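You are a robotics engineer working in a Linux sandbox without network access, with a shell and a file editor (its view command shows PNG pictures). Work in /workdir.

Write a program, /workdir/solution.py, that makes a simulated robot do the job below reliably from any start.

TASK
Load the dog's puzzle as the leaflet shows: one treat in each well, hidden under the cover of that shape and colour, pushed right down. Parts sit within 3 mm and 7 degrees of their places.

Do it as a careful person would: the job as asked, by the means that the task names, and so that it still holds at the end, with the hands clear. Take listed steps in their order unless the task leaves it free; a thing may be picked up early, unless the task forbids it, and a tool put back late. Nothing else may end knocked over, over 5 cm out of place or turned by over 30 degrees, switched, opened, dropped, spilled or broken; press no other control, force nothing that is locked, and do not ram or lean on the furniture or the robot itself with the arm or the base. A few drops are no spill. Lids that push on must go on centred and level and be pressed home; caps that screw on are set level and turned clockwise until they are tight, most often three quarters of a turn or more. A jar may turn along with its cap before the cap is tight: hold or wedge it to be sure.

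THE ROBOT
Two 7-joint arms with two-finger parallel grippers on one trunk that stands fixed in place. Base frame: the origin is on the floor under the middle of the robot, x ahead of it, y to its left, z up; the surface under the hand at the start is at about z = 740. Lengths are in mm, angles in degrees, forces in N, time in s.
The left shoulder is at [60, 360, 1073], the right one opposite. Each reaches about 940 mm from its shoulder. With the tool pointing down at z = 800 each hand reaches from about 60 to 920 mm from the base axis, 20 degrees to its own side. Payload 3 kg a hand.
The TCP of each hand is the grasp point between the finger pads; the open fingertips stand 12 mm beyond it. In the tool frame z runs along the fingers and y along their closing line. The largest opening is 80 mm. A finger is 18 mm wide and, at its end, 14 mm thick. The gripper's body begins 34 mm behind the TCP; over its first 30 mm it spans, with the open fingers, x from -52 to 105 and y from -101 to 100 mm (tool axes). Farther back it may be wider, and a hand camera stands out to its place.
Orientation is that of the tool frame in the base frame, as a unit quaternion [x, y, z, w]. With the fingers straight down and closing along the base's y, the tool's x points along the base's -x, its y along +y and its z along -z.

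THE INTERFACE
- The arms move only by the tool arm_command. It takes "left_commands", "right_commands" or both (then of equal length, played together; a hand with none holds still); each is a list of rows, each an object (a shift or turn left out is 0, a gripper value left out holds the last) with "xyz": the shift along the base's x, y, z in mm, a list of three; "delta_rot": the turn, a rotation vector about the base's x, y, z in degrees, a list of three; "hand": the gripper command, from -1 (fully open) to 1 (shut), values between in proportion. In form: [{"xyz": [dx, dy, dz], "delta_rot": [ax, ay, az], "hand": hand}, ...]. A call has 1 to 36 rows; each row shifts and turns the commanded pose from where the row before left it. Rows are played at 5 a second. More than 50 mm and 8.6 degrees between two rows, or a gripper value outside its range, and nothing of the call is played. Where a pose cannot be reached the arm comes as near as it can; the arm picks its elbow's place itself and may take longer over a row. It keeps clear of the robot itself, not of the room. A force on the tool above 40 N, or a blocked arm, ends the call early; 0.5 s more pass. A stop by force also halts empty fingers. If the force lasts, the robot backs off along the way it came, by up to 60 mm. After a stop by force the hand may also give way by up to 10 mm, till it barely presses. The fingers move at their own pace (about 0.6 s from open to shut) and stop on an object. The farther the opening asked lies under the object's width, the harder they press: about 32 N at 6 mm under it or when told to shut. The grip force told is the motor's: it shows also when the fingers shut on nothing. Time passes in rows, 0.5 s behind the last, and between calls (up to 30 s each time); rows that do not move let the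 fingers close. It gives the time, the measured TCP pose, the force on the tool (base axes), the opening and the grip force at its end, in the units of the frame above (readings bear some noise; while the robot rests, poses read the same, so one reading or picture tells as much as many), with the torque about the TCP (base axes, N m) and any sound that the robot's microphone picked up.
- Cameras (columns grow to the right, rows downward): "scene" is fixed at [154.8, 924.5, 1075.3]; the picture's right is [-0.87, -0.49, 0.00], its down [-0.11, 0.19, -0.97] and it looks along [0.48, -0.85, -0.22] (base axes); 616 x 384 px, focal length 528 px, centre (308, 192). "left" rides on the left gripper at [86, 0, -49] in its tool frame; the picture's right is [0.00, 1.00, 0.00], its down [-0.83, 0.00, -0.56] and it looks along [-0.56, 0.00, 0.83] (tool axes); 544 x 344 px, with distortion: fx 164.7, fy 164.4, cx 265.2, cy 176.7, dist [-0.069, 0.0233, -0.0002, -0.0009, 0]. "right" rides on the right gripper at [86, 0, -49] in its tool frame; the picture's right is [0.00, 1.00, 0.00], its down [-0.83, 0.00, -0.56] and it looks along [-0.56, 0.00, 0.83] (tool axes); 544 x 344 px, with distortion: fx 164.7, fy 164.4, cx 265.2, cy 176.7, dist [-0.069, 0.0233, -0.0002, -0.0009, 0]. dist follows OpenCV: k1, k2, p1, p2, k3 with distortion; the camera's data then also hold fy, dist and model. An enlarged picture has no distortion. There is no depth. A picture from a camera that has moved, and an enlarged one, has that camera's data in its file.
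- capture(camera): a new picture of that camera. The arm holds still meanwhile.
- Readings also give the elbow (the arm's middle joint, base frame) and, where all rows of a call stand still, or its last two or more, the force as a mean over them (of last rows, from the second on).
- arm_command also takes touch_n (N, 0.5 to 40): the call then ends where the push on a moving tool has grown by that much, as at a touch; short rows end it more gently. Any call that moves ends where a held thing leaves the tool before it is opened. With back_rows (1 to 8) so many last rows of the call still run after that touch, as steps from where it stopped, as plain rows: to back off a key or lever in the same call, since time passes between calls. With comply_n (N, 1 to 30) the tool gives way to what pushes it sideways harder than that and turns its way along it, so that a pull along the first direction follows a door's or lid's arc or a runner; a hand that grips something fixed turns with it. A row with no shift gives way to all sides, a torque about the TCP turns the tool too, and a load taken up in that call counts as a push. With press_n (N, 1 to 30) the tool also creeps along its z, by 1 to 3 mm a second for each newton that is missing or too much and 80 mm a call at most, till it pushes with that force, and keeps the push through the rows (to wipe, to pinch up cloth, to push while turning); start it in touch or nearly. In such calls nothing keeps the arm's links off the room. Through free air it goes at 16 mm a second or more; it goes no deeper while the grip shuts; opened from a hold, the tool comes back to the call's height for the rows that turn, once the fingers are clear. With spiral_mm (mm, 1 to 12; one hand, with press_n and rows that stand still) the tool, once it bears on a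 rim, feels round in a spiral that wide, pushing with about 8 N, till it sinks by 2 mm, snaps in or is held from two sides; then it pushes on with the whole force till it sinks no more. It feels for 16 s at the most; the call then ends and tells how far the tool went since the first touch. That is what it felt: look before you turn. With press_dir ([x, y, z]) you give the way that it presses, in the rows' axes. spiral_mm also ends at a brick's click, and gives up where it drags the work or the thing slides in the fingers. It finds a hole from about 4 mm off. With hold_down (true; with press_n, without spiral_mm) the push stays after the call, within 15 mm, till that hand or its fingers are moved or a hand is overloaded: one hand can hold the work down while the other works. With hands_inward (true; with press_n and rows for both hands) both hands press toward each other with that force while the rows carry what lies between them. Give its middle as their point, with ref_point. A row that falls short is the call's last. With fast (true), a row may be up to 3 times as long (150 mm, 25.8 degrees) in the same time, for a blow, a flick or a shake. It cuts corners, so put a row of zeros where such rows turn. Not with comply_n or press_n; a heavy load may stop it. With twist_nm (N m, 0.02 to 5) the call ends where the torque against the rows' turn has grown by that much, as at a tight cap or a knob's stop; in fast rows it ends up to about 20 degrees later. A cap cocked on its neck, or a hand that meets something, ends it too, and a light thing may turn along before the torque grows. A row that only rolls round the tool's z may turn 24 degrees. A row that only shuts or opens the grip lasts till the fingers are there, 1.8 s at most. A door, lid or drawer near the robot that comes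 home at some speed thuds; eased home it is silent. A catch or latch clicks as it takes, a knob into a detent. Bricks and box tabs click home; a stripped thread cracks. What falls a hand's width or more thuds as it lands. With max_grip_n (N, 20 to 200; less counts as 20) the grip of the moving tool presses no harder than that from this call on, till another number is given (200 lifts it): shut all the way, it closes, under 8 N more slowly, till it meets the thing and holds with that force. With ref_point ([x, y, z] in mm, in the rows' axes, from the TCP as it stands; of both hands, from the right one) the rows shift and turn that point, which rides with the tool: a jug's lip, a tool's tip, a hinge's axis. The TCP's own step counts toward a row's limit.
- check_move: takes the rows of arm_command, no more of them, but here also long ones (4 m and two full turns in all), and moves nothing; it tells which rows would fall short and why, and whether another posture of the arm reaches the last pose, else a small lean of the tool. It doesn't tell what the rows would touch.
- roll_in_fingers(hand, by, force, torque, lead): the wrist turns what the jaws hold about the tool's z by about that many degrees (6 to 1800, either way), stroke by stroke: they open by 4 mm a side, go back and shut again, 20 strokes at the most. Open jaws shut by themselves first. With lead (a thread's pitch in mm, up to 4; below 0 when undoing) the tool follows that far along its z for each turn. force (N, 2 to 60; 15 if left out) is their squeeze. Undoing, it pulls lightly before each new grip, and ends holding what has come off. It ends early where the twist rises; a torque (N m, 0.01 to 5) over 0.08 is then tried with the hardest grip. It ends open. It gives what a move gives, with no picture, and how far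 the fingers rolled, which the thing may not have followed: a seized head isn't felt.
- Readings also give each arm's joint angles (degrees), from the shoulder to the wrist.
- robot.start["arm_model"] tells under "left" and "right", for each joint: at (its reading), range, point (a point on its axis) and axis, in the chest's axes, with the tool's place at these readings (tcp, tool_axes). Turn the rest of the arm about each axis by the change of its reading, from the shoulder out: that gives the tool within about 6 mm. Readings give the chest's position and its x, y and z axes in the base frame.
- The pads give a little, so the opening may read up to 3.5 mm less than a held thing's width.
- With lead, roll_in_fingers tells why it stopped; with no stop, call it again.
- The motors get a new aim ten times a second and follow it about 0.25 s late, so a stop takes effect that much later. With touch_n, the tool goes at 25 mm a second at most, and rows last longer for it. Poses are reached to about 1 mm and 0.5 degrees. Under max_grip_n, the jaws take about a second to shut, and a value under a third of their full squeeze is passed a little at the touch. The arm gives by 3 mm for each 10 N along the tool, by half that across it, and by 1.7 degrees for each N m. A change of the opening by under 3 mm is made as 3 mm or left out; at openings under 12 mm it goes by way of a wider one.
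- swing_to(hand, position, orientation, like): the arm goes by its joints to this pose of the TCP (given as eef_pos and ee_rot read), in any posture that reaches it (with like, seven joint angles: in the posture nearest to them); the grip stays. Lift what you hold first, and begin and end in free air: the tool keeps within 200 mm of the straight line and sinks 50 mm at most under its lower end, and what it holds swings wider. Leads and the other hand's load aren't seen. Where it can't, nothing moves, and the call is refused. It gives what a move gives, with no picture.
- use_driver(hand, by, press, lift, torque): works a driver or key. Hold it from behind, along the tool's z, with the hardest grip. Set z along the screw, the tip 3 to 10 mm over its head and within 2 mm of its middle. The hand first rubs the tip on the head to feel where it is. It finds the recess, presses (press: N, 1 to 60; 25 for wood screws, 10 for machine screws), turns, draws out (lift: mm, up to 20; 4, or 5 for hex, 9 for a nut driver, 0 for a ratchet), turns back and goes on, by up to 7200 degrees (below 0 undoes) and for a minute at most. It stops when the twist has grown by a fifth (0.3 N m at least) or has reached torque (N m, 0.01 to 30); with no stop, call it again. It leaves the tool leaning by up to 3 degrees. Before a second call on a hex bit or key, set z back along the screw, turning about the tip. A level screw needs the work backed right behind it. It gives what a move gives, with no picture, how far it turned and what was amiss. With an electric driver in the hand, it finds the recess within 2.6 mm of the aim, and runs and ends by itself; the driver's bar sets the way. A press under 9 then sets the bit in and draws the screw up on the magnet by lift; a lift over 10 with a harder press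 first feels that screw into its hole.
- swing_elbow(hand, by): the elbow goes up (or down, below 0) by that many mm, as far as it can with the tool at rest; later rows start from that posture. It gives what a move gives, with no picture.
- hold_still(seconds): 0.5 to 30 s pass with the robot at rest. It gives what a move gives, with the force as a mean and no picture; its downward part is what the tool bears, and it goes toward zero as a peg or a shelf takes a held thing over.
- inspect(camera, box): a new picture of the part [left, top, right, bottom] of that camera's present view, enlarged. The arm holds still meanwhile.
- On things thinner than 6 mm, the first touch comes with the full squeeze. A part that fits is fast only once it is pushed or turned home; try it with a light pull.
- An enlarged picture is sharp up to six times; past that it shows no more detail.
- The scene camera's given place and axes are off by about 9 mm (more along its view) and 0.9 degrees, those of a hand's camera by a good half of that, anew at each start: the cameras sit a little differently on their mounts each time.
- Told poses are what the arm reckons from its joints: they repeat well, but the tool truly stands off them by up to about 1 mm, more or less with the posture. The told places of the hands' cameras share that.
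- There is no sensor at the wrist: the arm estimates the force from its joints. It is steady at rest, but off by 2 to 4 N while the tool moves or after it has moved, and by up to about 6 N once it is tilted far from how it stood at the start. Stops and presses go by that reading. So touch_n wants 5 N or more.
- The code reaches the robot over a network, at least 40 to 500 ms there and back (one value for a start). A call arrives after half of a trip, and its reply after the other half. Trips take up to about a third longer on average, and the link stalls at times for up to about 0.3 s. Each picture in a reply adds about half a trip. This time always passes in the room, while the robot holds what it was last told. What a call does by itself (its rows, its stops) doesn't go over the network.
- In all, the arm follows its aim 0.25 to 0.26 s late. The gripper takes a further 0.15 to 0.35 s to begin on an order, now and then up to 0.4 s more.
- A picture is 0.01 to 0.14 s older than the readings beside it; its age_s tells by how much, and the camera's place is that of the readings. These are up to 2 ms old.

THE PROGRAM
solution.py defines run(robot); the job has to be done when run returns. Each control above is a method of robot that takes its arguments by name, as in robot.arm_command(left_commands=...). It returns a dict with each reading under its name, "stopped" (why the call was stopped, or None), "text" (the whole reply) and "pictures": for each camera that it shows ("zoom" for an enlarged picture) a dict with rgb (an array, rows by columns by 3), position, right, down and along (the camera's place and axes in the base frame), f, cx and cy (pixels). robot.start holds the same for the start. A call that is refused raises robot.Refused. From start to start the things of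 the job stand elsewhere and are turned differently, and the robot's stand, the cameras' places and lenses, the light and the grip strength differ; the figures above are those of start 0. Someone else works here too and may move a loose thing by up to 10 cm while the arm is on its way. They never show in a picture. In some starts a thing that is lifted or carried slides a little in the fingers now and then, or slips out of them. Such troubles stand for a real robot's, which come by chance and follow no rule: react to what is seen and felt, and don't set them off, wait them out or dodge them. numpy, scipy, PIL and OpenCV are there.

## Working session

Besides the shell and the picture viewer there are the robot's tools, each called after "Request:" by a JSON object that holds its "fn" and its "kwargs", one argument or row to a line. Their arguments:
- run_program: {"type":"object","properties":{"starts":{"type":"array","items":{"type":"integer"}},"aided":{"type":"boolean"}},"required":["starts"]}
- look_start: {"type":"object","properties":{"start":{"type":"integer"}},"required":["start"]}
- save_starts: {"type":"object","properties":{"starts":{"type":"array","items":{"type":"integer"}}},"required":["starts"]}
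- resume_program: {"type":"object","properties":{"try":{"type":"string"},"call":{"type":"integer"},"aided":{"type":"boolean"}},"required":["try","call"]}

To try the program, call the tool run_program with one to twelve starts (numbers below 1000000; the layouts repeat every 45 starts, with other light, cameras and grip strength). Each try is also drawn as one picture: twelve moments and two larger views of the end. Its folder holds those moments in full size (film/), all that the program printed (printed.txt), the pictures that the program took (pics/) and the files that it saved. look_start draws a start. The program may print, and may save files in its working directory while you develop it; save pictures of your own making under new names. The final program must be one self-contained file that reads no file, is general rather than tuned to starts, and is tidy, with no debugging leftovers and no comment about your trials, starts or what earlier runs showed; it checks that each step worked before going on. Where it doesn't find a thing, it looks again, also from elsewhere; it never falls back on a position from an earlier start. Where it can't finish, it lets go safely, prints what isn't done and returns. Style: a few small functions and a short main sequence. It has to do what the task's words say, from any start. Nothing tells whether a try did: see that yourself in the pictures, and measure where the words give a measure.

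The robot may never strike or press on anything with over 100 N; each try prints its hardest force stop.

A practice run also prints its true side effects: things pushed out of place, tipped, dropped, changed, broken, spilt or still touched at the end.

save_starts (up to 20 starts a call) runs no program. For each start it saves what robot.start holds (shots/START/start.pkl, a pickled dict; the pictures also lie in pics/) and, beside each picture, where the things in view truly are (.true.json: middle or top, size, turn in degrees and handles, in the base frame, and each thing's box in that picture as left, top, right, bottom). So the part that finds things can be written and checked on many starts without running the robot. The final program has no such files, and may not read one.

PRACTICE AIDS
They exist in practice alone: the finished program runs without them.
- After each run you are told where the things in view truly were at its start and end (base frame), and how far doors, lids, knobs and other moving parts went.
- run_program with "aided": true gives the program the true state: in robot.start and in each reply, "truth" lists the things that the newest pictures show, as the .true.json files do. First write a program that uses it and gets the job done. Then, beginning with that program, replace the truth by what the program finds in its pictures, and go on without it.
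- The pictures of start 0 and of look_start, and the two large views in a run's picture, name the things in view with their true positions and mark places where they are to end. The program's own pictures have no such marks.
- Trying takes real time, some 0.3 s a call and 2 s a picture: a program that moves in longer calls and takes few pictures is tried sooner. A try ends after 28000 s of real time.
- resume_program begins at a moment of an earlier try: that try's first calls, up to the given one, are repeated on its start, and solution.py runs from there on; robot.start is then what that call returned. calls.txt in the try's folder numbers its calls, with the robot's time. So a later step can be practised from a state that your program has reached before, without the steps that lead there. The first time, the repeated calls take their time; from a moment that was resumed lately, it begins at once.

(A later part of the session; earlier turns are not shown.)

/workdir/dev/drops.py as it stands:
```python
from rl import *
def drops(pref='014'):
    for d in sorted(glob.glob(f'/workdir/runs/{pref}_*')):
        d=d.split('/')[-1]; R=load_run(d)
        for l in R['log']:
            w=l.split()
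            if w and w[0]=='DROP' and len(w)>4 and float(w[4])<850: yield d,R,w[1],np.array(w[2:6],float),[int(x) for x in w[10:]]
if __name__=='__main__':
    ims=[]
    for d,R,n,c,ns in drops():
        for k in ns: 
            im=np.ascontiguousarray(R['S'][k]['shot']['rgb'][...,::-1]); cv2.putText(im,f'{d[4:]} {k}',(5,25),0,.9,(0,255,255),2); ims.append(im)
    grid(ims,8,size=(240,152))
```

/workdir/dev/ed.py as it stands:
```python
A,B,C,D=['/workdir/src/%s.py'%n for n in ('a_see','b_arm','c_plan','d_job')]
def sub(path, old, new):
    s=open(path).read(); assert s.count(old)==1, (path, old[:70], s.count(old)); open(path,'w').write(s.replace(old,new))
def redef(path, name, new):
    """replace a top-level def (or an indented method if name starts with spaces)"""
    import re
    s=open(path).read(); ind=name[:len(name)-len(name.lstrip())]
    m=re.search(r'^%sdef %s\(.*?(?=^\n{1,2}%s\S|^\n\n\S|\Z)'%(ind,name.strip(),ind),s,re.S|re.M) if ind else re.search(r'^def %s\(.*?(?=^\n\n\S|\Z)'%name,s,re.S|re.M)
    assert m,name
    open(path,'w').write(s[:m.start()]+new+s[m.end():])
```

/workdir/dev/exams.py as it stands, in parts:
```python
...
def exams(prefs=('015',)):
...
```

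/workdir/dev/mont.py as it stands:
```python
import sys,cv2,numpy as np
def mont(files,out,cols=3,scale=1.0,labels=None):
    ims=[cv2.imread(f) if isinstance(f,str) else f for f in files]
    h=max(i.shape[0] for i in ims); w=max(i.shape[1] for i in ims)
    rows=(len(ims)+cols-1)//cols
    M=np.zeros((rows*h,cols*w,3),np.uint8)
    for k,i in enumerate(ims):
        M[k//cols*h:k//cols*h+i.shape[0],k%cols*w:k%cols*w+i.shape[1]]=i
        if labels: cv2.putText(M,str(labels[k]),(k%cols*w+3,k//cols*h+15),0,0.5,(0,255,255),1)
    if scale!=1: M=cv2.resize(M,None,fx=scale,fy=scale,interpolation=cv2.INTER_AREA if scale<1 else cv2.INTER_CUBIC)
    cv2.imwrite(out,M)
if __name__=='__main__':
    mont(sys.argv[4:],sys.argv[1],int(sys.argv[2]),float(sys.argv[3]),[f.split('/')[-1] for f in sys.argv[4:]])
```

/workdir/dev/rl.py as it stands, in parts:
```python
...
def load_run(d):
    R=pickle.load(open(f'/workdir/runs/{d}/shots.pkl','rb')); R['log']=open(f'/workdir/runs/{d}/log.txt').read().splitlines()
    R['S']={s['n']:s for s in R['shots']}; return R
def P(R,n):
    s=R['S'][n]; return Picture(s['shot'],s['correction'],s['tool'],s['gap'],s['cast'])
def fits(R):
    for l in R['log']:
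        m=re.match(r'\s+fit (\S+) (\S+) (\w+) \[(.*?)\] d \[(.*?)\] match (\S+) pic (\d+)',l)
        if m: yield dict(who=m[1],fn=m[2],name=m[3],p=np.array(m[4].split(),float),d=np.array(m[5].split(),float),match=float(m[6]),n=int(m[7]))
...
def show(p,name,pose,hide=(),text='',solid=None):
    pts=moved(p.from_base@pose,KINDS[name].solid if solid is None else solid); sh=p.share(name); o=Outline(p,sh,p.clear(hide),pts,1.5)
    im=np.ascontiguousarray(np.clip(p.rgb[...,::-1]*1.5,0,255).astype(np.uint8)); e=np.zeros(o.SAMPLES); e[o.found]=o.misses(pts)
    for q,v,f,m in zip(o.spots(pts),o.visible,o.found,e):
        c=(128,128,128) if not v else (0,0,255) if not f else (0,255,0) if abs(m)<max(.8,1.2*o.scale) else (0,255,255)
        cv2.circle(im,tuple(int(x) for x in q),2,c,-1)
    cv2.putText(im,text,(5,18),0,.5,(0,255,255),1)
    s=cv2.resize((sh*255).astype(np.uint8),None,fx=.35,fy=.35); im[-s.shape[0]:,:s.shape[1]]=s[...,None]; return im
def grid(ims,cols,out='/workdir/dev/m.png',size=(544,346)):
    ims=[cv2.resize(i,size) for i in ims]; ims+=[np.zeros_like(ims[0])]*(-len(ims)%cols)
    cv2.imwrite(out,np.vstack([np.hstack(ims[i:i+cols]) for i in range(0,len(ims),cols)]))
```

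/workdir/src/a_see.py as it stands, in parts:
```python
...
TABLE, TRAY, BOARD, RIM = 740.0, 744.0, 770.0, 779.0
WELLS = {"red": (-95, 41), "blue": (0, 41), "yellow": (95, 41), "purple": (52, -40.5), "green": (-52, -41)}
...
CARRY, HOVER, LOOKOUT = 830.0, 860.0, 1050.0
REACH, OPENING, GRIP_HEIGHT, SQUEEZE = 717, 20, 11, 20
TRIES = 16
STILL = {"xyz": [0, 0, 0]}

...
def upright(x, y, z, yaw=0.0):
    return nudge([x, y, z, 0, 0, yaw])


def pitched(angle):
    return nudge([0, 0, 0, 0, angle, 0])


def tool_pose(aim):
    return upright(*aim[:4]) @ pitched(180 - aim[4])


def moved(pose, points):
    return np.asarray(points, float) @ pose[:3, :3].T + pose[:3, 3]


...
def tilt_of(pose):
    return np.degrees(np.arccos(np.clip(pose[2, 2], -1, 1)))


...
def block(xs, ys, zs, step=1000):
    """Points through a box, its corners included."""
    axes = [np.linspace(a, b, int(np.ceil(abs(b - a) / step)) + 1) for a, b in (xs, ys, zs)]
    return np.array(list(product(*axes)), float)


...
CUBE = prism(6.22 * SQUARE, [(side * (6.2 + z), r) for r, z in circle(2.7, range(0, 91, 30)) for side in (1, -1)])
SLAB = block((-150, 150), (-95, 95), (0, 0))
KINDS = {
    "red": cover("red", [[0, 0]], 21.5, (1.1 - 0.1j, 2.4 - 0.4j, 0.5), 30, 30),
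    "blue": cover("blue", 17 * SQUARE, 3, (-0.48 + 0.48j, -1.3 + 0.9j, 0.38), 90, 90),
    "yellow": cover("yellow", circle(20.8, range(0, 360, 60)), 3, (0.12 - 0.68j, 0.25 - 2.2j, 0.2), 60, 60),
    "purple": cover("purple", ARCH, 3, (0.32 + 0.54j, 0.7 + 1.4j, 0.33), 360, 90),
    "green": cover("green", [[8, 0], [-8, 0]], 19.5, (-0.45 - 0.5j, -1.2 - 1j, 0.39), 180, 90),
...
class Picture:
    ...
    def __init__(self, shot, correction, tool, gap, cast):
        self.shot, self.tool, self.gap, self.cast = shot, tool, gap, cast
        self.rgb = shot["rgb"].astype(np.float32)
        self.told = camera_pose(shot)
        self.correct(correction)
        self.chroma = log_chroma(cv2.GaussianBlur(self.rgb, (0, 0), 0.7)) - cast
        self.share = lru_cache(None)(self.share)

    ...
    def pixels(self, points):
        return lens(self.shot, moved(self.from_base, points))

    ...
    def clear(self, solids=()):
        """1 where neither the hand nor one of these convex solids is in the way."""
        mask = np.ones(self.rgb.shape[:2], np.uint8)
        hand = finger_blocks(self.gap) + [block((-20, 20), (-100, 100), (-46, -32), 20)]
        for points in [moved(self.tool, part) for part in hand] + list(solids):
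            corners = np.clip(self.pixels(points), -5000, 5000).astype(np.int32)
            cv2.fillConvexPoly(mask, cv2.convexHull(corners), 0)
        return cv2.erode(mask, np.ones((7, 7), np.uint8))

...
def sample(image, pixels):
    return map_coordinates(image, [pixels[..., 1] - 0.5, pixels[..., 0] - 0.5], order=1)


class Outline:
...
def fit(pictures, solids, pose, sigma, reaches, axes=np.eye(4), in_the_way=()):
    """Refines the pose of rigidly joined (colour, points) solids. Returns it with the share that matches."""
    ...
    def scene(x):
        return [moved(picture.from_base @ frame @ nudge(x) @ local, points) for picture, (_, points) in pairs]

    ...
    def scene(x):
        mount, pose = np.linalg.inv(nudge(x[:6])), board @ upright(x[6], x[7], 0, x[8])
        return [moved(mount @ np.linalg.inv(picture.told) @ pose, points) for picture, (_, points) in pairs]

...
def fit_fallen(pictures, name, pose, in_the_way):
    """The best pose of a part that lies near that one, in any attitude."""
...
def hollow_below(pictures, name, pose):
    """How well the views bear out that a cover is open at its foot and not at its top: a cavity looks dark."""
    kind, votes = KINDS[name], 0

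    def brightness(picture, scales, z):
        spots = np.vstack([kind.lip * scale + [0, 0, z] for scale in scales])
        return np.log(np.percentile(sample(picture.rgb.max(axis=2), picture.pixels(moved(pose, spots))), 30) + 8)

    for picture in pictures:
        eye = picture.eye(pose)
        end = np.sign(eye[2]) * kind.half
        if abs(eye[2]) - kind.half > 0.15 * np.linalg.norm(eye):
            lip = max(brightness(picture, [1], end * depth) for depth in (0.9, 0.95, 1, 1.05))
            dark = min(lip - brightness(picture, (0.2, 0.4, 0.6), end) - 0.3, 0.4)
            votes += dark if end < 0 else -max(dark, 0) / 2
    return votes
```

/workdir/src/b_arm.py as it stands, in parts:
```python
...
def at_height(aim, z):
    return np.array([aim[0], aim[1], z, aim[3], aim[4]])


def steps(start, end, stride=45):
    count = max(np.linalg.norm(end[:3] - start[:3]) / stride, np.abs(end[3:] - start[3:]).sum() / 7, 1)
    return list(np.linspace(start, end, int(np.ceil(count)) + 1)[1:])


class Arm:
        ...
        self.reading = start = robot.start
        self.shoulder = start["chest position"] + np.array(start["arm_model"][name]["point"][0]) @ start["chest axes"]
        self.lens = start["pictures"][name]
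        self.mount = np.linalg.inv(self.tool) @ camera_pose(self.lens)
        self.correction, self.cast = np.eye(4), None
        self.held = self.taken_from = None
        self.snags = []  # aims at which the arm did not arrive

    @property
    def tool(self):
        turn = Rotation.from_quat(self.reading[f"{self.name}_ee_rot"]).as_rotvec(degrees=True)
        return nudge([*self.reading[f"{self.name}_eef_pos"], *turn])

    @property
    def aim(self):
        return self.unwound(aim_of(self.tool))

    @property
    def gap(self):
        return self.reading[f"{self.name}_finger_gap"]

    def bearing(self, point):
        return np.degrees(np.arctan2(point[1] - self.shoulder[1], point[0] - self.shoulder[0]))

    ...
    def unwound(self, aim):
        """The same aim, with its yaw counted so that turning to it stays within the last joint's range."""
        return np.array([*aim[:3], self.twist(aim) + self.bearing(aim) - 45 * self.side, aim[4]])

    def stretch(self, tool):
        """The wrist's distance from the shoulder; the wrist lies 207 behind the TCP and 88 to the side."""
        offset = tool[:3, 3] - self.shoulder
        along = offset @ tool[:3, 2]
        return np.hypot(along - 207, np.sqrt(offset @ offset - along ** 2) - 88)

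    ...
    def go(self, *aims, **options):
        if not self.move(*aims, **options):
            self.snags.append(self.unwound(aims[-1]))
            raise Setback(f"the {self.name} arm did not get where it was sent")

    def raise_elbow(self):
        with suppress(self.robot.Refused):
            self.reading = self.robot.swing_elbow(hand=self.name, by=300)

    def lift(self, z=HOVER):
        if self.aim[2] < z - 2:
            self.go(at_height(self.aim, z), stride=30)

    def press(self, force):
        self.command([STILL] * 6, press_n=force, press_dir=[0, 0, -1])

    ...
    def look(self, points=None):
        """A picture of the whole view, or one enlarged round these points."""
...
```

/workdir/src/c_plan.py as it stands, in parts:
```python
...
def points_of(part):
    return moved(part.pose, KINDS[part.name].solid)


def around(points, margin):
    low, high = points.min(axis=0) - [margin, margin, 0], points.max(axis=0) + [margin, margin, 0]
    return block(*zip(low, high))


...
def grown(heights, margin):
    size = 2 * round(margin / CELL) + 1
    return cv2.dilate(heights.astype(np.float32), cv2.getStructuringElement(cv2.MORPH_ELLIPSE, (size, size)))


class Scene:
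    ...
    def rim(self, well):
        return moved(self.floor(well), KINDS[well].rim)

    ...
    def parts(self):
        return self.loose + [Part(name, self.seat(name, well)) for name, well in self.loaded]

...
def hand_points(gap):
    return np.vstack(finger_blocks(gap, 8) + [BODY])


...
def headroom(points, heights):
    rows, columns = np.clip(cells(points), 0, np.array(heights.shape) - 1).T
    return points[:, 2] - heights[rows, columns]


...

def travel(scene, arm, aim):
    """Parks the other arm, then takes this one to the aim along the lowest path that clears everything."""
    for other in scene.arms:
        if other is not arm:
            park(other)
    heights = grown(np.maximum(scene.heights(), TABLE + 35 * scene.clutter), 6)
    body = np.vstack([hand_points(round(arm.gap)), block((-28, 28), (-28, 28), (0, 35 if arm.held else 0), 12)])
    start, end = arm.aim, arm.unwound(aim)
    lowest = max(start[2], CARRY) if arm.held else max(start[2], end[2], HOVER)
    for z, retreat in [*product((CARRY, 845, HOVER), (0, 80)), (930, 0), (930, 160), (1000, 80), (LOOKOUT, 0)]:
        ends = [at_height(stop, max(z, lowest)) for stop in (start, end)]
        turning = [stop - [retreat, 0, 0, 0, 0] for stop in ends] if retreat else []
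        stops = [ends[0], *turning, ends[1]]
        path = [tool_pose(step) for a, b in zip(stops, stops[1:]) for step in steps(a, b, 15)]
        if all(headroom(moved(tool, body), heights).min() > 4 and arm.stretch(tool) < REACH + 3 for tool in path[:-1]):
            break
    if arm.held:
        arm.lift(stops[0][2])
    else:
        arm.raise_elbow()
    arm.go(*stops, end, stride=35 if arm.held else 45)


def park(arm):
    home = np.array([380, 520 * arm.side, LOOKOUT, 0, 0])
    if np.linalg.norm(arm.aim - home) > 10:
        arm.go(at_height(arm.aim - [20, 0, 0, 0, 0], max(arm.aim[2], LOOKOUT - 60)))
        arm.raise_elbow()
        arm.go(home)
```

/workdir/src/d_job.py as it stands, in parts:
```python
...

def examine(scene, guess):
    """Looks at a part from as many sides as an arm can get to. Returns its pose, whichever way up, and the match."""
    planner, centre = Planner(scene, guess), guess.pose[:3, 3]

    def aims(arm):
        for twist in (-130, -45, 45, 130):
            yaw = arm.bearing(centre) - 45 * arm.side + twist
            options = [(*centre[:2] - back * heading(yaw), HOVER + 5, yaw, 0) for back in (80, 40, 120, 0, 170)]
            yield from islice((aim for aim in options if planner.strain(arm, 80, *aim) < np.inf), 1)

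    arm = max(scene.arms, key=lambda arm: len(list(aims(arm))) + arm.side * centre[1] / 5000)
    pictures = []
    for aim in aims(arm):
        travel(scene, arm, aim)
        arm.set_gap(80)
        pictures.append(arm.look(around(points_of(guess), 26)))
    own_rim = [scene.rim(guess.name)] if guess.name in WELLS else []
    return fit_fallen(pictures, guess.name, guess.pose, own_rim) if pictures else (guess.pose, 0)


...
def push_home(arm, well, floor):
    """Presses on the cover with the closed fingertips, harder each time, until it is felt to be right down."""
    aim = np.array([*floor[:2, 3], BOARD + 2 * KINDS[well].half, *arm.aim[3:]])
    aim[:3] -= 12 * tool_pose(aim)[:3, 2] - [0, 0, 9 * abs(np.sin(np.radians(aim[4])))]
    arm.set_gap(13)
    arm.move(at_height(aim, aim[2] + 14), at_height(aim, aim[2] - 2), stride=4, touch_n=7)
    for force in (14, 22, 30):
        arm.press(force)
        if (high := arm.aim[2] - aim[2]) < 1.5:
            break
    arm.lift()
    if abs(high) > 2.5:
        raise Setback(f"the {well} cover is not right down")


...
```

View /workdir/dev/m.png

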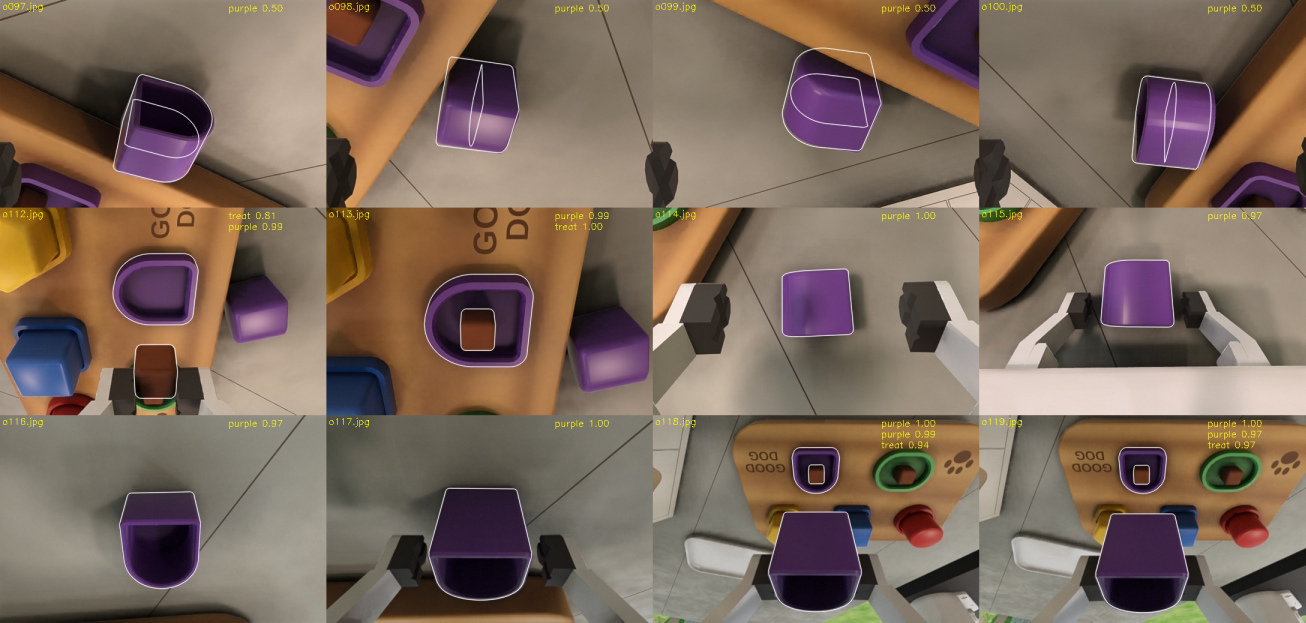

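```bash
cd /workdir; cat dev/rl.py dev/exams.py; python3 - <<'E'
import sys; sys.path.insert(0,'dev')
from ed import *
redef(B,'    lift','''    def lift(self, z=HOVER):
        """Rises to that height. After a press, a first move may do no more than ease it off."""
        for move in (self.move, self.go):
            if self.aim[2] < z - 3:
                move(at_height(self.aim, z), stride=30)
''')
sub(B,'''    def bearing(self, point):''','''    @property
    def contorted(self):
        return abs(self.reading[f"{self.name}_joint angles"][0]) > 90

    def bearing(self, point):''')
sub(B,'''    def lift(self, z=HOVER):''','''    def straighten(self):
        """Takes up the usual posture for the parking place, with the tool where it is."""
        with suppress(self.robot.Refused):
            self.reading = self.robot.swing_to(hand=self.name, position=self.reading[f"{self.name}_eef_pos"],
                                               orientation=self.reading[f"{self.name}_ee_rot"], like=PARKED_JOINTS)

    def lift(self, z=HOVER):''')
sub(A,'TRIES = 16\n','PARKED_JOINTS = [-26, -30, 0, 150, 0, 60, -26]\nTRIES = 25\n')
s=open(C).read(); i=s.index('def travel(')
open(C,'w').write(s[:i]+'''def glide(scene, arm, aim):
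    """Takes the arm to the aim along the lowest path that clears everything."""
    heights = grown(np.maximum(scene.heights(), TABLE + 35 * scene.clutter), 6)
    body = np.vstack([hand_points(round(arm.gap)), block((-28, 28), (-28, 28), (0, 35 if arm.held else 0), 12)])
    start, end = arm.aim, arm.unwound(aim)
    for z, retreat in [*product((CARRY, 845, HOVER), (0, 80)), (930, 0), (930, 160), (1000, 80), (LOOKOUT, 0)]:
        ends = [at_height(stop, max(z, start[2]) if arm.held else max(z, stop[2], HOVER)) for stop in (start, end)]
        turning = [stop - [retreat, 0, 0, 0, 0] for stop in ends] if retreat else []
        stops = [ends[0], *turning, ends[1]]
        path = [tool_pose(step) for a, b in zip(stops, stops[1:]) for step in steps(a, b, 15)]
        if all(headroom(moved(tool, body), heights).min() > 4 and arm.stretch(tool) < REACH + 3 for tool in path[:-1]):
            break
    if arm.held:
        arm.lift(stops[0][2])
    else:
        arm.raise_elbow()
    arm.go(*stops, end, stride=35 if arm.held else 45)


def park(scene, arm):
    home = np.array([380, 520 * arm.side, LOOKOUT, 0, 0])
    if np.linalg.norm(arm.aim - home) > 10:
        glide(scene, arm, home)
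    if arm.contorted:
        arm.straighten()


def travel(scene, arm, aim):
    """Takes the arm to the aim, with the other one out of the way."""
    for other in scene.arms:
        if other is not arm or (arm.contorted and not arm.held):
            park(scene, other)
    glide(scene, arm, aim)
''')
sub(D,'            park(arm)\n','            park(scene, arm)\n')
sub(D,'at_height(aim, aim[2] - 2), stride=4, touch_n=7)','at_height(aim, aim[2] - 2), stride=2.5, touch_n=7)')
E
```

```text
import sys,time,pickle,re,glob; sys.path[:0]=['/workdir/dev']
exec(''.join(open(f).read() for f in sorted(glob.glob('/workdir/src/[a-z]_*.py'))))
from mont import mont
np.set_printoptions(suppress=True,linewidth=200,precision=2)
def load_run(d):
    R=pickle.load(open(f'/workdir/runs/{d}/shots.pkl','rb')); R['log']=open(f'/workdir/runs/{d}/log.txt').read().splitlines()
    R['S']={s['n']:s for s in R['shots']}; return R
def P(R,n):
    s=R['S'][n]; return Picture(s['shot'],s['correction'],s['tool'],s['gap'],s['cast'])
def fits(R):
    for l in R['log']:
        m=re.match(r'\s+fit (\S+) (\S+) (\w+) \[(.*?)\] d \[(.*?)\] match (\S+) pic (\d+)',l)
        if m: yield dict(who=m[1],fn=m[2],name=m[3],p=np.array(m[4].split(),float),d=np.array(m[5].split(),float),match=float(m[6]),n=int(m[7]))
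def draw(p,solids,text=''):
    im=np.ascontiguousarray(p.rgb[...,::-1].astype(np.uint8))
    for s in solids: cv2.polylines(im,[cv2.convexHull((np.clip(p.pixels(s)-.5,-2000,2000)*16).astype(np.int32))],True,(255,255,255),1,cv2.LINE_AA,4)
    cv2.putText(im,text,(300,18),0,.5,(0,255,255),1); return im
def show(p,name,pose,hide=(),text='',solid=None):
    pts=moved(p.from_base@pose,KINDS[name].solid if solid is None else solid); sh=p.share(name); o=Outline(p,sh,p.clear(hide),pts,1.5)
    im=np.ascontiguousarray(np.clip(p.rgb[...,::-1]*1.5,0,255).astype(np.uint8)); e=np.zeros(o.SAMPLES); e[o.found]=o.misses(pts)
    for q,v,f,m in zip(o.spots(pts),o.visible,o.found,e):
        c=(128,128,128) if not v else (0,0,255) if not f else (0,255,0) if abs(m)<max(.8,1.2*o.scale) else (0,255,255)
        cv2.circle(im,tuple(int(x) for x in q),2,c,-1)
    cv2.putText(im,text,(5,18),0,.5,(0,255,255),1)
    s=cv2.resize((sh*255).astype(np.uint8),None,fx=.35,fy=.35); im[-s.shape[0]:,:s.shape[1]]=s[...,None]; return im
def grid(ims,cols,out='/workdir/dev/m.png',size=(544,346)):
    ims=[cv2.resize(i,size) for i in ims]; ims+=[np.zeros_like(ims[0])]*(-len(ims)%cols)
    cv2.imwrite(out,np.vstack([np.hstack(ims[i:i+cols]) for i in range(0,len(ims),cols)]))
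from drops import *
def exams(prefs=('015',)):
    for d,R,n,c,ns in drops(): yield d,R,n,c[:3],ns
    for pref in prefs:
      for d in sorted(glob.glob(f'/workdir/runs/{pref}_*')):
        d=d.split('/')[-1]; R=load_run(d); seen=[]
        for l in R['log']:
            m=re.match(r'\s+fallen (\w+) \[(.*?)\] -> \[(.*?)\] match (\S+) pics \[(.*)\]',l)
            if m and m[1]!='treat' and float(m[4])>.4:
                c=np.array(m[3].split(),float)
                if sum(np.linalg.norm(c[:3]-o[:3])<6 and abs(c[4]-o[4])<20 for o in seen)<2:
                    seen.append(c); yield d,R,m[1],np.array(m[2].split(),float)[:3],[int(x) for x in m[5].split(',')]
```

```bash
cd /workdir; cat > dev/t_hollow2.py <<'E'
from rl import *
out=[]
for d in sorted(glob.glob('/workdir/runs/01[2-7]_*')):
    d=d.split('/')[-1]
    try: R=load_run(d)
    except Exception: continue
    for f in fits(R):
        if f['who']=='remeasure' and f['name']!='treat' and f['match']>.5 and f['p'][4]<10:
            q=f['p']+f['d']; out.append((hollow_below([P(R,f['n'])],f['name'],upright(*q[:4])),d,f['name'],f['n']))
out.sort(); print(len(out)); print([(round(a,2),*b) for a,*b in out[:14]])
R=load_run('017_start14'); ps=[P(R,n) for n in (97,98,99,100)]
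pose,m=fit_fallen(ps,'purple',upright(664,96,759),[]); print(pose,m)
for yaw in (0,90):
  for lean in (0,90,180,270):
    q,mm=fit(ps,[('purple',KINDS['purple'].solid)],pose@upright(0,0,0,yaw)@pitched(lean),[10,10,10,20,20,20],[4,3,2,1.5])
    print(yaw,lean,round(mm,2),[round(hollow_below([p],'purple',q),2) for p in ps],q[:3,3],q[:3,2])
grid([show(p,'purple',pose) for p in ps],2)
E
cd dev; python3 t_hollow2.py
```

```text
206
[(-0.2, '017_start14', 'purple', 116), (-0.2, '017_start14', 'purple', 117), (-0.2, '017_start14', 'purple', 171), (-0.2, '017_start14', 'purple', 172), (np.float32(-0.1), '014_start2', 'green', 38), (np.float32(-0.1), '014_start8', 'purple', 41), (np.float32(-0.07), '014_start2', 'blue', 30), (np.float32(-0.06), '014_start8', 'blue', 29), (np.float32(-0.05), '012_start21', 'blue', 53), (np.float32(-0.04), '012_start11', 'green', 79), (np.float32(-0.03), '017_start34', 'purple', 219), (np.float32(-0.01), '014_start3', 'green', 42), (np.float32(-0.01), '012_start4', 'purple', 64), (np.float32(-0.01), '012_start20', 'blue', 49)]
[[  0.07  -0.59   0.81 653.27]
 [  0.03  -0.81  -0.59 102.58]
 [  1.     0.07  -0.04 760.55]
 [  0.     0.     0.     1.  ]] 0.496875
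0 0 0.5 [np.float32(-0.11), 0, 0.4, 0] [653.35 102.55 760.57] [ 0.8  -0.59 -0.03]
0 90 0.43 [0.0, 0.0, 0.0, 0.0] [653.32 103.29 760.76] [ 0.02 -0.01  1.  ]
0 180 0.5 [np.float32(0.17), 0, -0.2, 0] [652.75 102.98 760.68] [-0.81  0.58  0.04]
0 270 0.42 [np.float32(-0.79), np.float32(-0.48), np.float32(-0.3), np.float32(-0.37)] [653.24 103.52 760.04] [-0.02  0.02 -1.  ]
90 0 0.37 [np.float32(-0.09), 0, 0.4, 0] [652.95 103.44 760.01] [ 0.81 -0.59 -0.04]
90 90 0.39 [0, np.float32(-0.37), 0.0, 0.0] [653.73 104.19 758.89] [-0.61 -0.78  0.1 ]
90 180 0.36 [np.float32(0.33), 0, -0.2, 0] [652.85 103.78 759.79] [-0.82  0.58  0.05]
90 270 0.38 [0, 0.0, np.float32(-0.51), np.float32(-0.77)] [654.17 104.7  758.94] [ 0.62  0.78 -0.11]
```

View /workdir/dev/m.png

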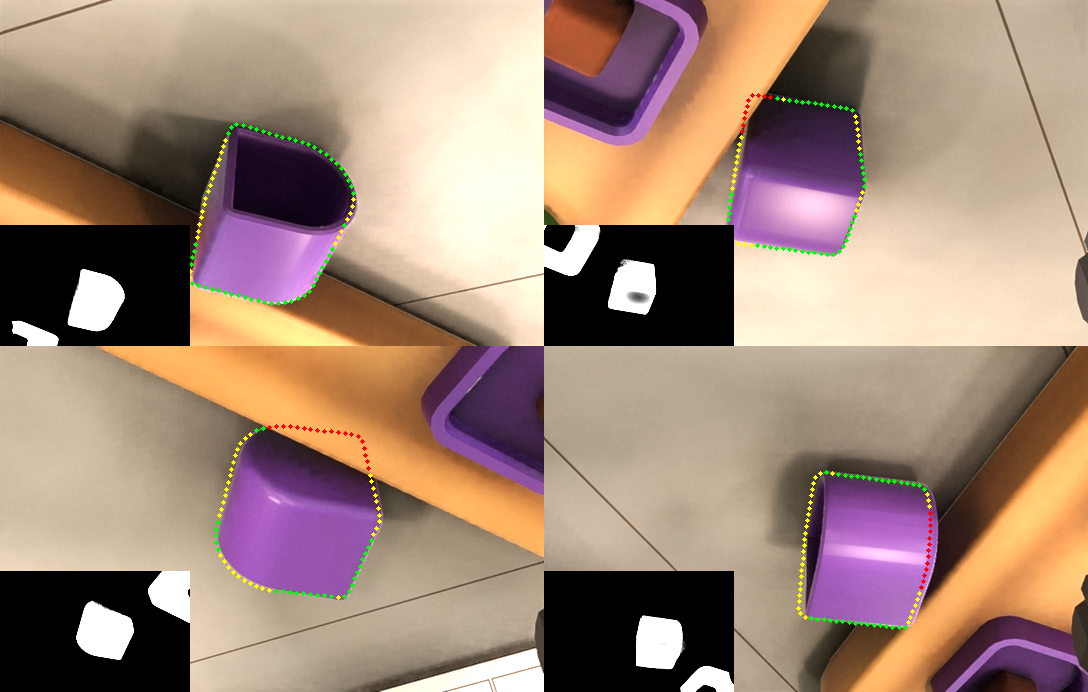

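```bash
cd /workdir; python3 - <<'E'
import sys; sys.path.insert(0,'dev')
from ed import *
sub(A,'SLAB = block((-150, 150), (-95, 95), (0, 0))','SLAB = block((-150, 150), (-95, 95), (0, 0), 10)')
sub(A,'''        self.shot, self.tool, self.gap, self.cast = shot, tool, gap, cast
''','''        self.shot, self.tool, self.gap, self.cast = shot, tool, gap, cast
        self.foreground = []  # solids that stand between the camera and what it looks at
''')
sub(A,'for points in [moved(self.tool, part) for part in hand] + list(solids):','for points in [*(moved(self.tool, part) for part in hand), *self.foreground, *solids]:')
sub(A,'''        if abs(eye[2]) - kind.half > 0.15 * np.linalg.norm(eye):
''','''        in_view = sample(picture.clear(), picture.pixels(moved(pose, kind.lip + [0, 0, end]))).mean()
        if abs(eye[2]) - kind.half > 0.15 * np.linalg.norm(eye) and in_view > 0.75:
''')
sub(D,'''def examine(scene, guess):''','''def foreground(scene, picture, centre):
    """The known things that could hide some of a part with that centre."""
    eye = picture.eye(np.eye(4))
    for points in [moved(scene.board, SLAB), *map(scene.rim, WELLS), *map(points_of, scene.parts())]:
        nearest = points[np.linalg.norm((points - centre)[:, :2], axis=1).argmin()]
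        if points[:, 2].max() > centre[2] - 5 and (eye - nearest)[:2] @ (nearest - centre)[:2] > 0:
            yield points


def examine(scene, guess):''')
sub(D,'''        pictures.append(arm.look(around(points_of(guess), 26)))
''','''        pictures.append(picture := arm.look(around(points_of(guess), 26)))
        picture.foreground = list(foreground(scene, picture, centre))
''')
E
cat dev/drops.py; sed -n 1,40p dev/t_hollow.py 2>/dev/null; ls dev
```

```text
from rl import *
def drops(pref='014'):
    for d in sorted(glob.glob(f'/workdir/runs/{pref}_*')):
        d=d.split('/')[-1]; R=load_run(d)
        for l in R['log']:
            w=l.split()
            if w and w[0]=='DROP' and len(w)>4 and float(w[4])<850: yield d,R,w[1],np.array(w[2:6],float),[int(x) for x in w[10:]]
if __name__=='__main__':
    ims=[]
    for d,R,n,c,ns in drops():
        for k in ns: 
            im=np.ascontiguousarray(R['S'][k]['shot']['rgb'][...,::-1]); cv2.putText(im,f'{d[4:]} {k}',(5,25),0,.9,(0,255,255),2); ims.append(im)
    grid(ims,8,size=(240,152))
bundle.py
c2.py
cal.pkl
check.py
col.py
data.py
drop_data.py
drops.py
ed.py
exams.py
fit0.py
geo.py
hooks.py
layouts.py
lib0.py
m.png
mont.py
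rl.py
summ.py
t10.py
t11.py
t12.py
t13.py
t14.py
t15.py
t16.py
t17.py
t2.py
t3.py
t4.py
t5.py
t6.py
t7.py
t8.py
t9.py
t_hollow2.py
t_none.py
t_plan.py
t_rim.py
t_see.py
t_spot.py
t_treat.py
v1.py
```

```bash
cd /workdir; cat > dev/t_exam.py <<'E'
from exams import *
from multiprocessing import Pool
import os
class Sc(Scene):
    def __init__(s,R,n,name):
        s.board=R['board']; s.loose=[]; s.loaded=set(); cur=None
        for l in R['log']:
            m=re.match(r"load \('(\w+)', '(\w+)'",l)
            if m: cur=(m[1],m[2])
            if l.startswith('push_home') and cur[0]!=name: s.loaded.add(cur)
            m=re.search(r'pic (\d+)',l)
            if m and int(m[1])>=n: break
E_=list(exams(sys.argv[1:] or ('015','017')))
def one(i):
    d,R,name,c,ns=E_[i]; sc=Sc(R,ns[0],name); ps=[P(R,n) for n in ns]; own=[sc.rim(name)] if name in WELLS else []
    a,ma=fit_fallen(ps,name,upright(*c),own)
    for p in ps: p.foreground=list(foreground(sc,p,c))
    b,mb=fit_fallen(ps,name,upright(*c),own)
    ang=np.degrees(np.arccos(np.clip(a[:3,2]@b[:3,2],-1,1)))
    return f"{d} {name:6s} {ns[0]:3d} old tilt {tilt_of(a):4.0f} m {ma:.2f} | new tilt {tilt_of(b):4.0f} m {mb:.2f} hollow {hollow_below(ps,name,b) if name!='treat' else 0:5.2f} | shift {np.linalg.norm(a[:3,3]-b[:3,3]):.1f} axis {ang:.0f}"
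cv2.setNumThreads(1)
with Pool(os.cpu_count()) as p: print('\n'.join(p.map(one,range(len(E_)))))
E
cd dev; nproc; time OMP_NUM_THREADS=1 python3 t_exam.py
```

```text
2
014_start2 red     25 old tilt   90 m 0.84 | new tilt   90 m 0.84 hollow  0.58 | shift 0.0 axis 0
014_start2 blue    31 old tilt   95 m 0.87 | new tilt   95 m 0.87 hollow  0.76 | shift 0.0 axis 0
014_start2 green   39 old tilt  179 m 0.94 | new tilt  179 m 0.94 hollow  1.60 | shift 0.0 axis 0
014_start3 yellow  36 old tilt   90 m 0.90 | new tilt   90 m 0.90 hollow  0.56 | shift 0.0 axis 0
014_start3 green   43 old tilt   89 m 0.98 | new tilt   89 m 0.98 hollow  0.56 | shift 0.0 axis 0
014_start7 red     31 old tilt    0 m 0.99 | new tilt    0 m 0.99 hollow  0.00 | shift 0.0 axis 0
014_start7 blue    37 old tilt  179 m 0.53 | new tilt  179 m 0.53 hollow  1.60 | shift 0.0 axis 0
014_start8 red     24 old tilt  178 m 0.65 | new tilt  178 m 0.70 hollow  1.60 | shift 0.0 axis 0
014_start8 blue    30 old tilt  180 m 0.95 | new tilt  180 m 0.95 hollow  1.60 | shift 0.0 axis 0
014_start8 yellow  36 old tilt  179 m 0.81 | new tilt  179 m 0.81 hollow  1.60 | shift 0.0 axis 0
014_start8 purple  42 old tilt   90 m 0.84 | new tilt   90 m 0.84 hollow  0.63 | shift 0.0 axis 0
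015_start1 blue    49 old tilt    1 m 1.00 | new tilt    1 m 1.00 hollow  0.00 | shift 0.0 axis 0
015_start1 red     69 old tilt    1 m 0.98 | new tilt    1 m 0.98 hollow  0.00 | shift 0.0 axis 0
015_start1 red     80 old tilt    1 m 0.93 | new tilt    1 m 0.93 hollow  0.00 | shift 0.0 axis 0
015_start14 blue    59 old tilt    0 m 0.74 | new tilt    0 m 0.74 hollow  0.00 | shift 0.0 axis 0
015_start14 blue    74 old tilt   90 m 0.92 | new tilt   90 m 0.92 hollow  0.40 | shift 0.0 axis 0
015_start14 blue    84 old tilt  179 m 0.93 | new tilt  179 m 0.93 hollow  1.60 | shift 0.0 axis 0
015_start14 blue   104 old tilt  180 m 0.91 | new tilt  180 m 0.91 hollow  1.60 | shift 0.0 axis 0
015_start14 blue   119 old tilt   90 m 0.94 | new tilt   90 m 0.94 hollow  0.40 | shift 0.0 axis 0
015_start14 blue   134 old tilt    1 m 0.95 | new tilt    1 m 0.95 hollow  0.00 | shift 0.0 axis 0
015_start14 blue   154 old tilt    2 m 0.63 | new tilt    2 m 0.63 hollow  0.00 | shift 0.0 axis 0
015_start14 blue   164 old tilt  112 m 0.53 | new tilt  111 m 0.58 hollow  0.80 | shift 0.3 axis 1
015_start14 blue   174 old tilt  113 m 0.50 | new tilt  111 m 0.59 hollow  0.80 | shift 0.6 axis 2
015_start5 red     58 old tilt    1 m 0.91 | new tilt    1 m 0.91 hollow  0.00 | shift 0.0 axis 0
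015_start5 yellow  62 old tilt   90 m 0.88 | new tilt   90 m 0.88 hollow  0.49 | shift 0.0 axis 0
015_start5 red     73 old tilt    1 m 0.86 | new tilt    1 m 0.86 hollow  0.00 | shift 0.0 axis 0
015_start5 yellow  77 old tilt   90 m 0.91 | new tilt   90 m 0.91 hollow  0.45 | shift 0.0 axis 0
015_start9 red     66 old tilt    1 m 0.87 | new tilt    1 m 0.87 hollow  0.00 | shift 0.0 axis 0
015_start9 blue    75 old tilt   87 m 0.94 | new tilt   87 m 0.94 hollow  0.38 | shift 0.0 axis 0
015_start9 red     83 old tilt    1 m 0.81 | new tilt    1 m 0.81 hollow  0.00 | shift 0.0 axis 0
017_start1 red     64 old tilt    0 m 0.95 | new tilt    0 m 0.95 hollow  0.00 | shift 0.0 axis 0
017_start1 red     74 old tilt    0 m 0.94 | new tilt    0 m 0.94 hollow  0.00 | shift 0.0 axis 0
017_start14 blue    60 old tilt    2 m 0.62 | new tilt    2 m 0.62 hollow  0.00 | shift 0.0 axis 0
017_start14 purple  76 old tilt    3 m 0.70 | new tilt    3 m 0.70 hollow  0.00 | shift 0.0 axis 0
017_start14 purple  86 old tilt   66 m 0.62 | new tilt   66 m 0.62 hollow  0.30 | shift 0.0 axis 0
017_start14 purple  97 old tilt   92 m 0.50 | new tilt   87 m 0.55 hollow  0.23 | shift 0.7 axis 179
017_start14 purple 177 old tilt  178 m 0.57 | new tilt  178 m 0.57 hollow  1.59 | shift 0.0 axis 0
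017_start14 purple 200 old tilt    5 m 0.68 | new tilt    5 m 0.68 hollow  0.00 | shift 0.0 axis 0
017_start14 green  223 old tilt    2 m 0.71 | new tilt    2 m 0.71 hollow  0.00 | shift 0.0 axis 0
017_start30 blue    64 old tilt    0 m 1.00 | new tilt    0 m 1.00 hollow  0.00 | shift 0.0 axis 0
017_start30 yellow  77 old tilt    0 m 0.98 | new tilt    0 m 0.98 hollow  0.00 | shift 0.0 axis 0
017_start30 yellow  87 old tilt    1 m 0.94 | new tilt    1 m 0.94 hollow  0.00 | shift 0.0 axis 0
017_start30 purple 110 old tilt    1 m 0.99 | new tilt    1 m 0.99 hollow  0.00 | shift 0.0 axis 0
017_start30 purple 134 old tilt    0 m 0.97 | new tilt    0 m 0.97 hollow  0.00 | shift 0.0 axis 0
017_start34 red     87 old tilt  179 m 0.61 | new tilt  179 m 0.61 hollow  1.60 | shift 0.0 axis 0
017_start34 red     97 old tilt    1 m 0.81 | new tilt    1 m 0.81 hollow  0.00 | shift 0.0 axis 0
017_start34 red    107 old tilt    2 m 0.79 | new tilt    2 m 0.79 hollow  0.00 | shift 0.0 axis 0
017_start34 blue   163 old tilt    1 m 0.89 | new tilt    1 m 0.89 hollow  0.00 | shift 0.0 axis 0
017_start34 blue   173 old tilt    1 m 0.91 | new tilt    1 m 0.91 hollow  0.00 | shift 0.0 axis 0
017_start34 blue   183 old tilt    1 m 0.91 | new tilt    1 m 0.91 hollow  0.00 | shift 0.0 axis 0
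017_start34 blue   193 old tilt   91 m 1.00 | new tilt   91 m 1.00 hollow  0.39 | shift 0.0 axis 0
017_start34 purple 222 old tilt    1 m 0.98 | new tilt    1 m 0.98 hollow  0.00 | shift 0.0 axis 0
017_start5 red     56 old tilt    1 m 0.82 | new tilt    1 m 0.82 hollow  0.00 | shift 0.0 axis 0
017_start5 red     65 old tilt  179 m 0.69 | new tilt  179 m 0.72 hollow  1.60 | shift 0.0 axis 0
017_start5 red     83 old tilt   91 m 0.79 | new tilt   91 m 0.79 hollow  0.44 | shift 0.0 axis 0
017_start5 blue    99 old tilt    0 m 0.95 | new tilt    0 m 0.95 hollow  0.00 | shift 0.0 axis 0
017_start5 yellow 115 old tilt    0 m 0.87 | new tilt    0 m 0.87 hollow  0.00 | shift 0.0 axis 0
017_start5 yellow 126 old tilt    1 m 0.89 | new tilt    1 m 0.89 hollow  0.00 | shift 0.0 axis 0
017_start5 yellow 202 old tilt  163 m 0.74 | new tilt  163 m 0.76 hollow  1.38 | shift 0.0 axis 0
017_start5 yellow 235 old tilt   90 m 0.83 | new tilt   90 m 0.83 hollow  0.65 | shift 0.0 axis 0
017_start9 red     51 old tilt    1 m 0.81 | new tilt    1 m 0.81 hollow  0.00 | shift 0.0 axis 0
017_start9 red     62 old tilt    1 m 0.78 | new tilt    1 m 0.78 hollow  0.00 | shift 0.0 axis 0
017_start9 blue    77 old tilt    1 m 0.92 | new tilt    1 m 0.92 hollow  0.00 | shift 0.0 axis 0
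017_start9 yellow  91 old tilt    2 m 0.87 | new tilt    2 m 0.87 hollow  0.00 | shift 0.0 axis 0
017_start9 yellow 102 old tilt    2 m 0.89 | new tilt    2 m 0.89 hollow  0.00 | shift 0.0 axis 0
017_start9 yellow 210 old tilt   69 m 0.68 | new tilt   69 m 0.68 hollow  0.35 | shift 0.0 axis 0
017_start9 yellow 220 old tilt  180 m 0.78 | new tilt  180 m 0.78 hollow  1.60 | shift 0.0 axis 0
017_start9 yellow 249 old tilt  180 m 0.96 | new tilt  180 m 0.96 hollow  1.60 | shift 0.0 axis 0
real	3m36.563s
user	6m54.327s
sys	0m2.785s
```

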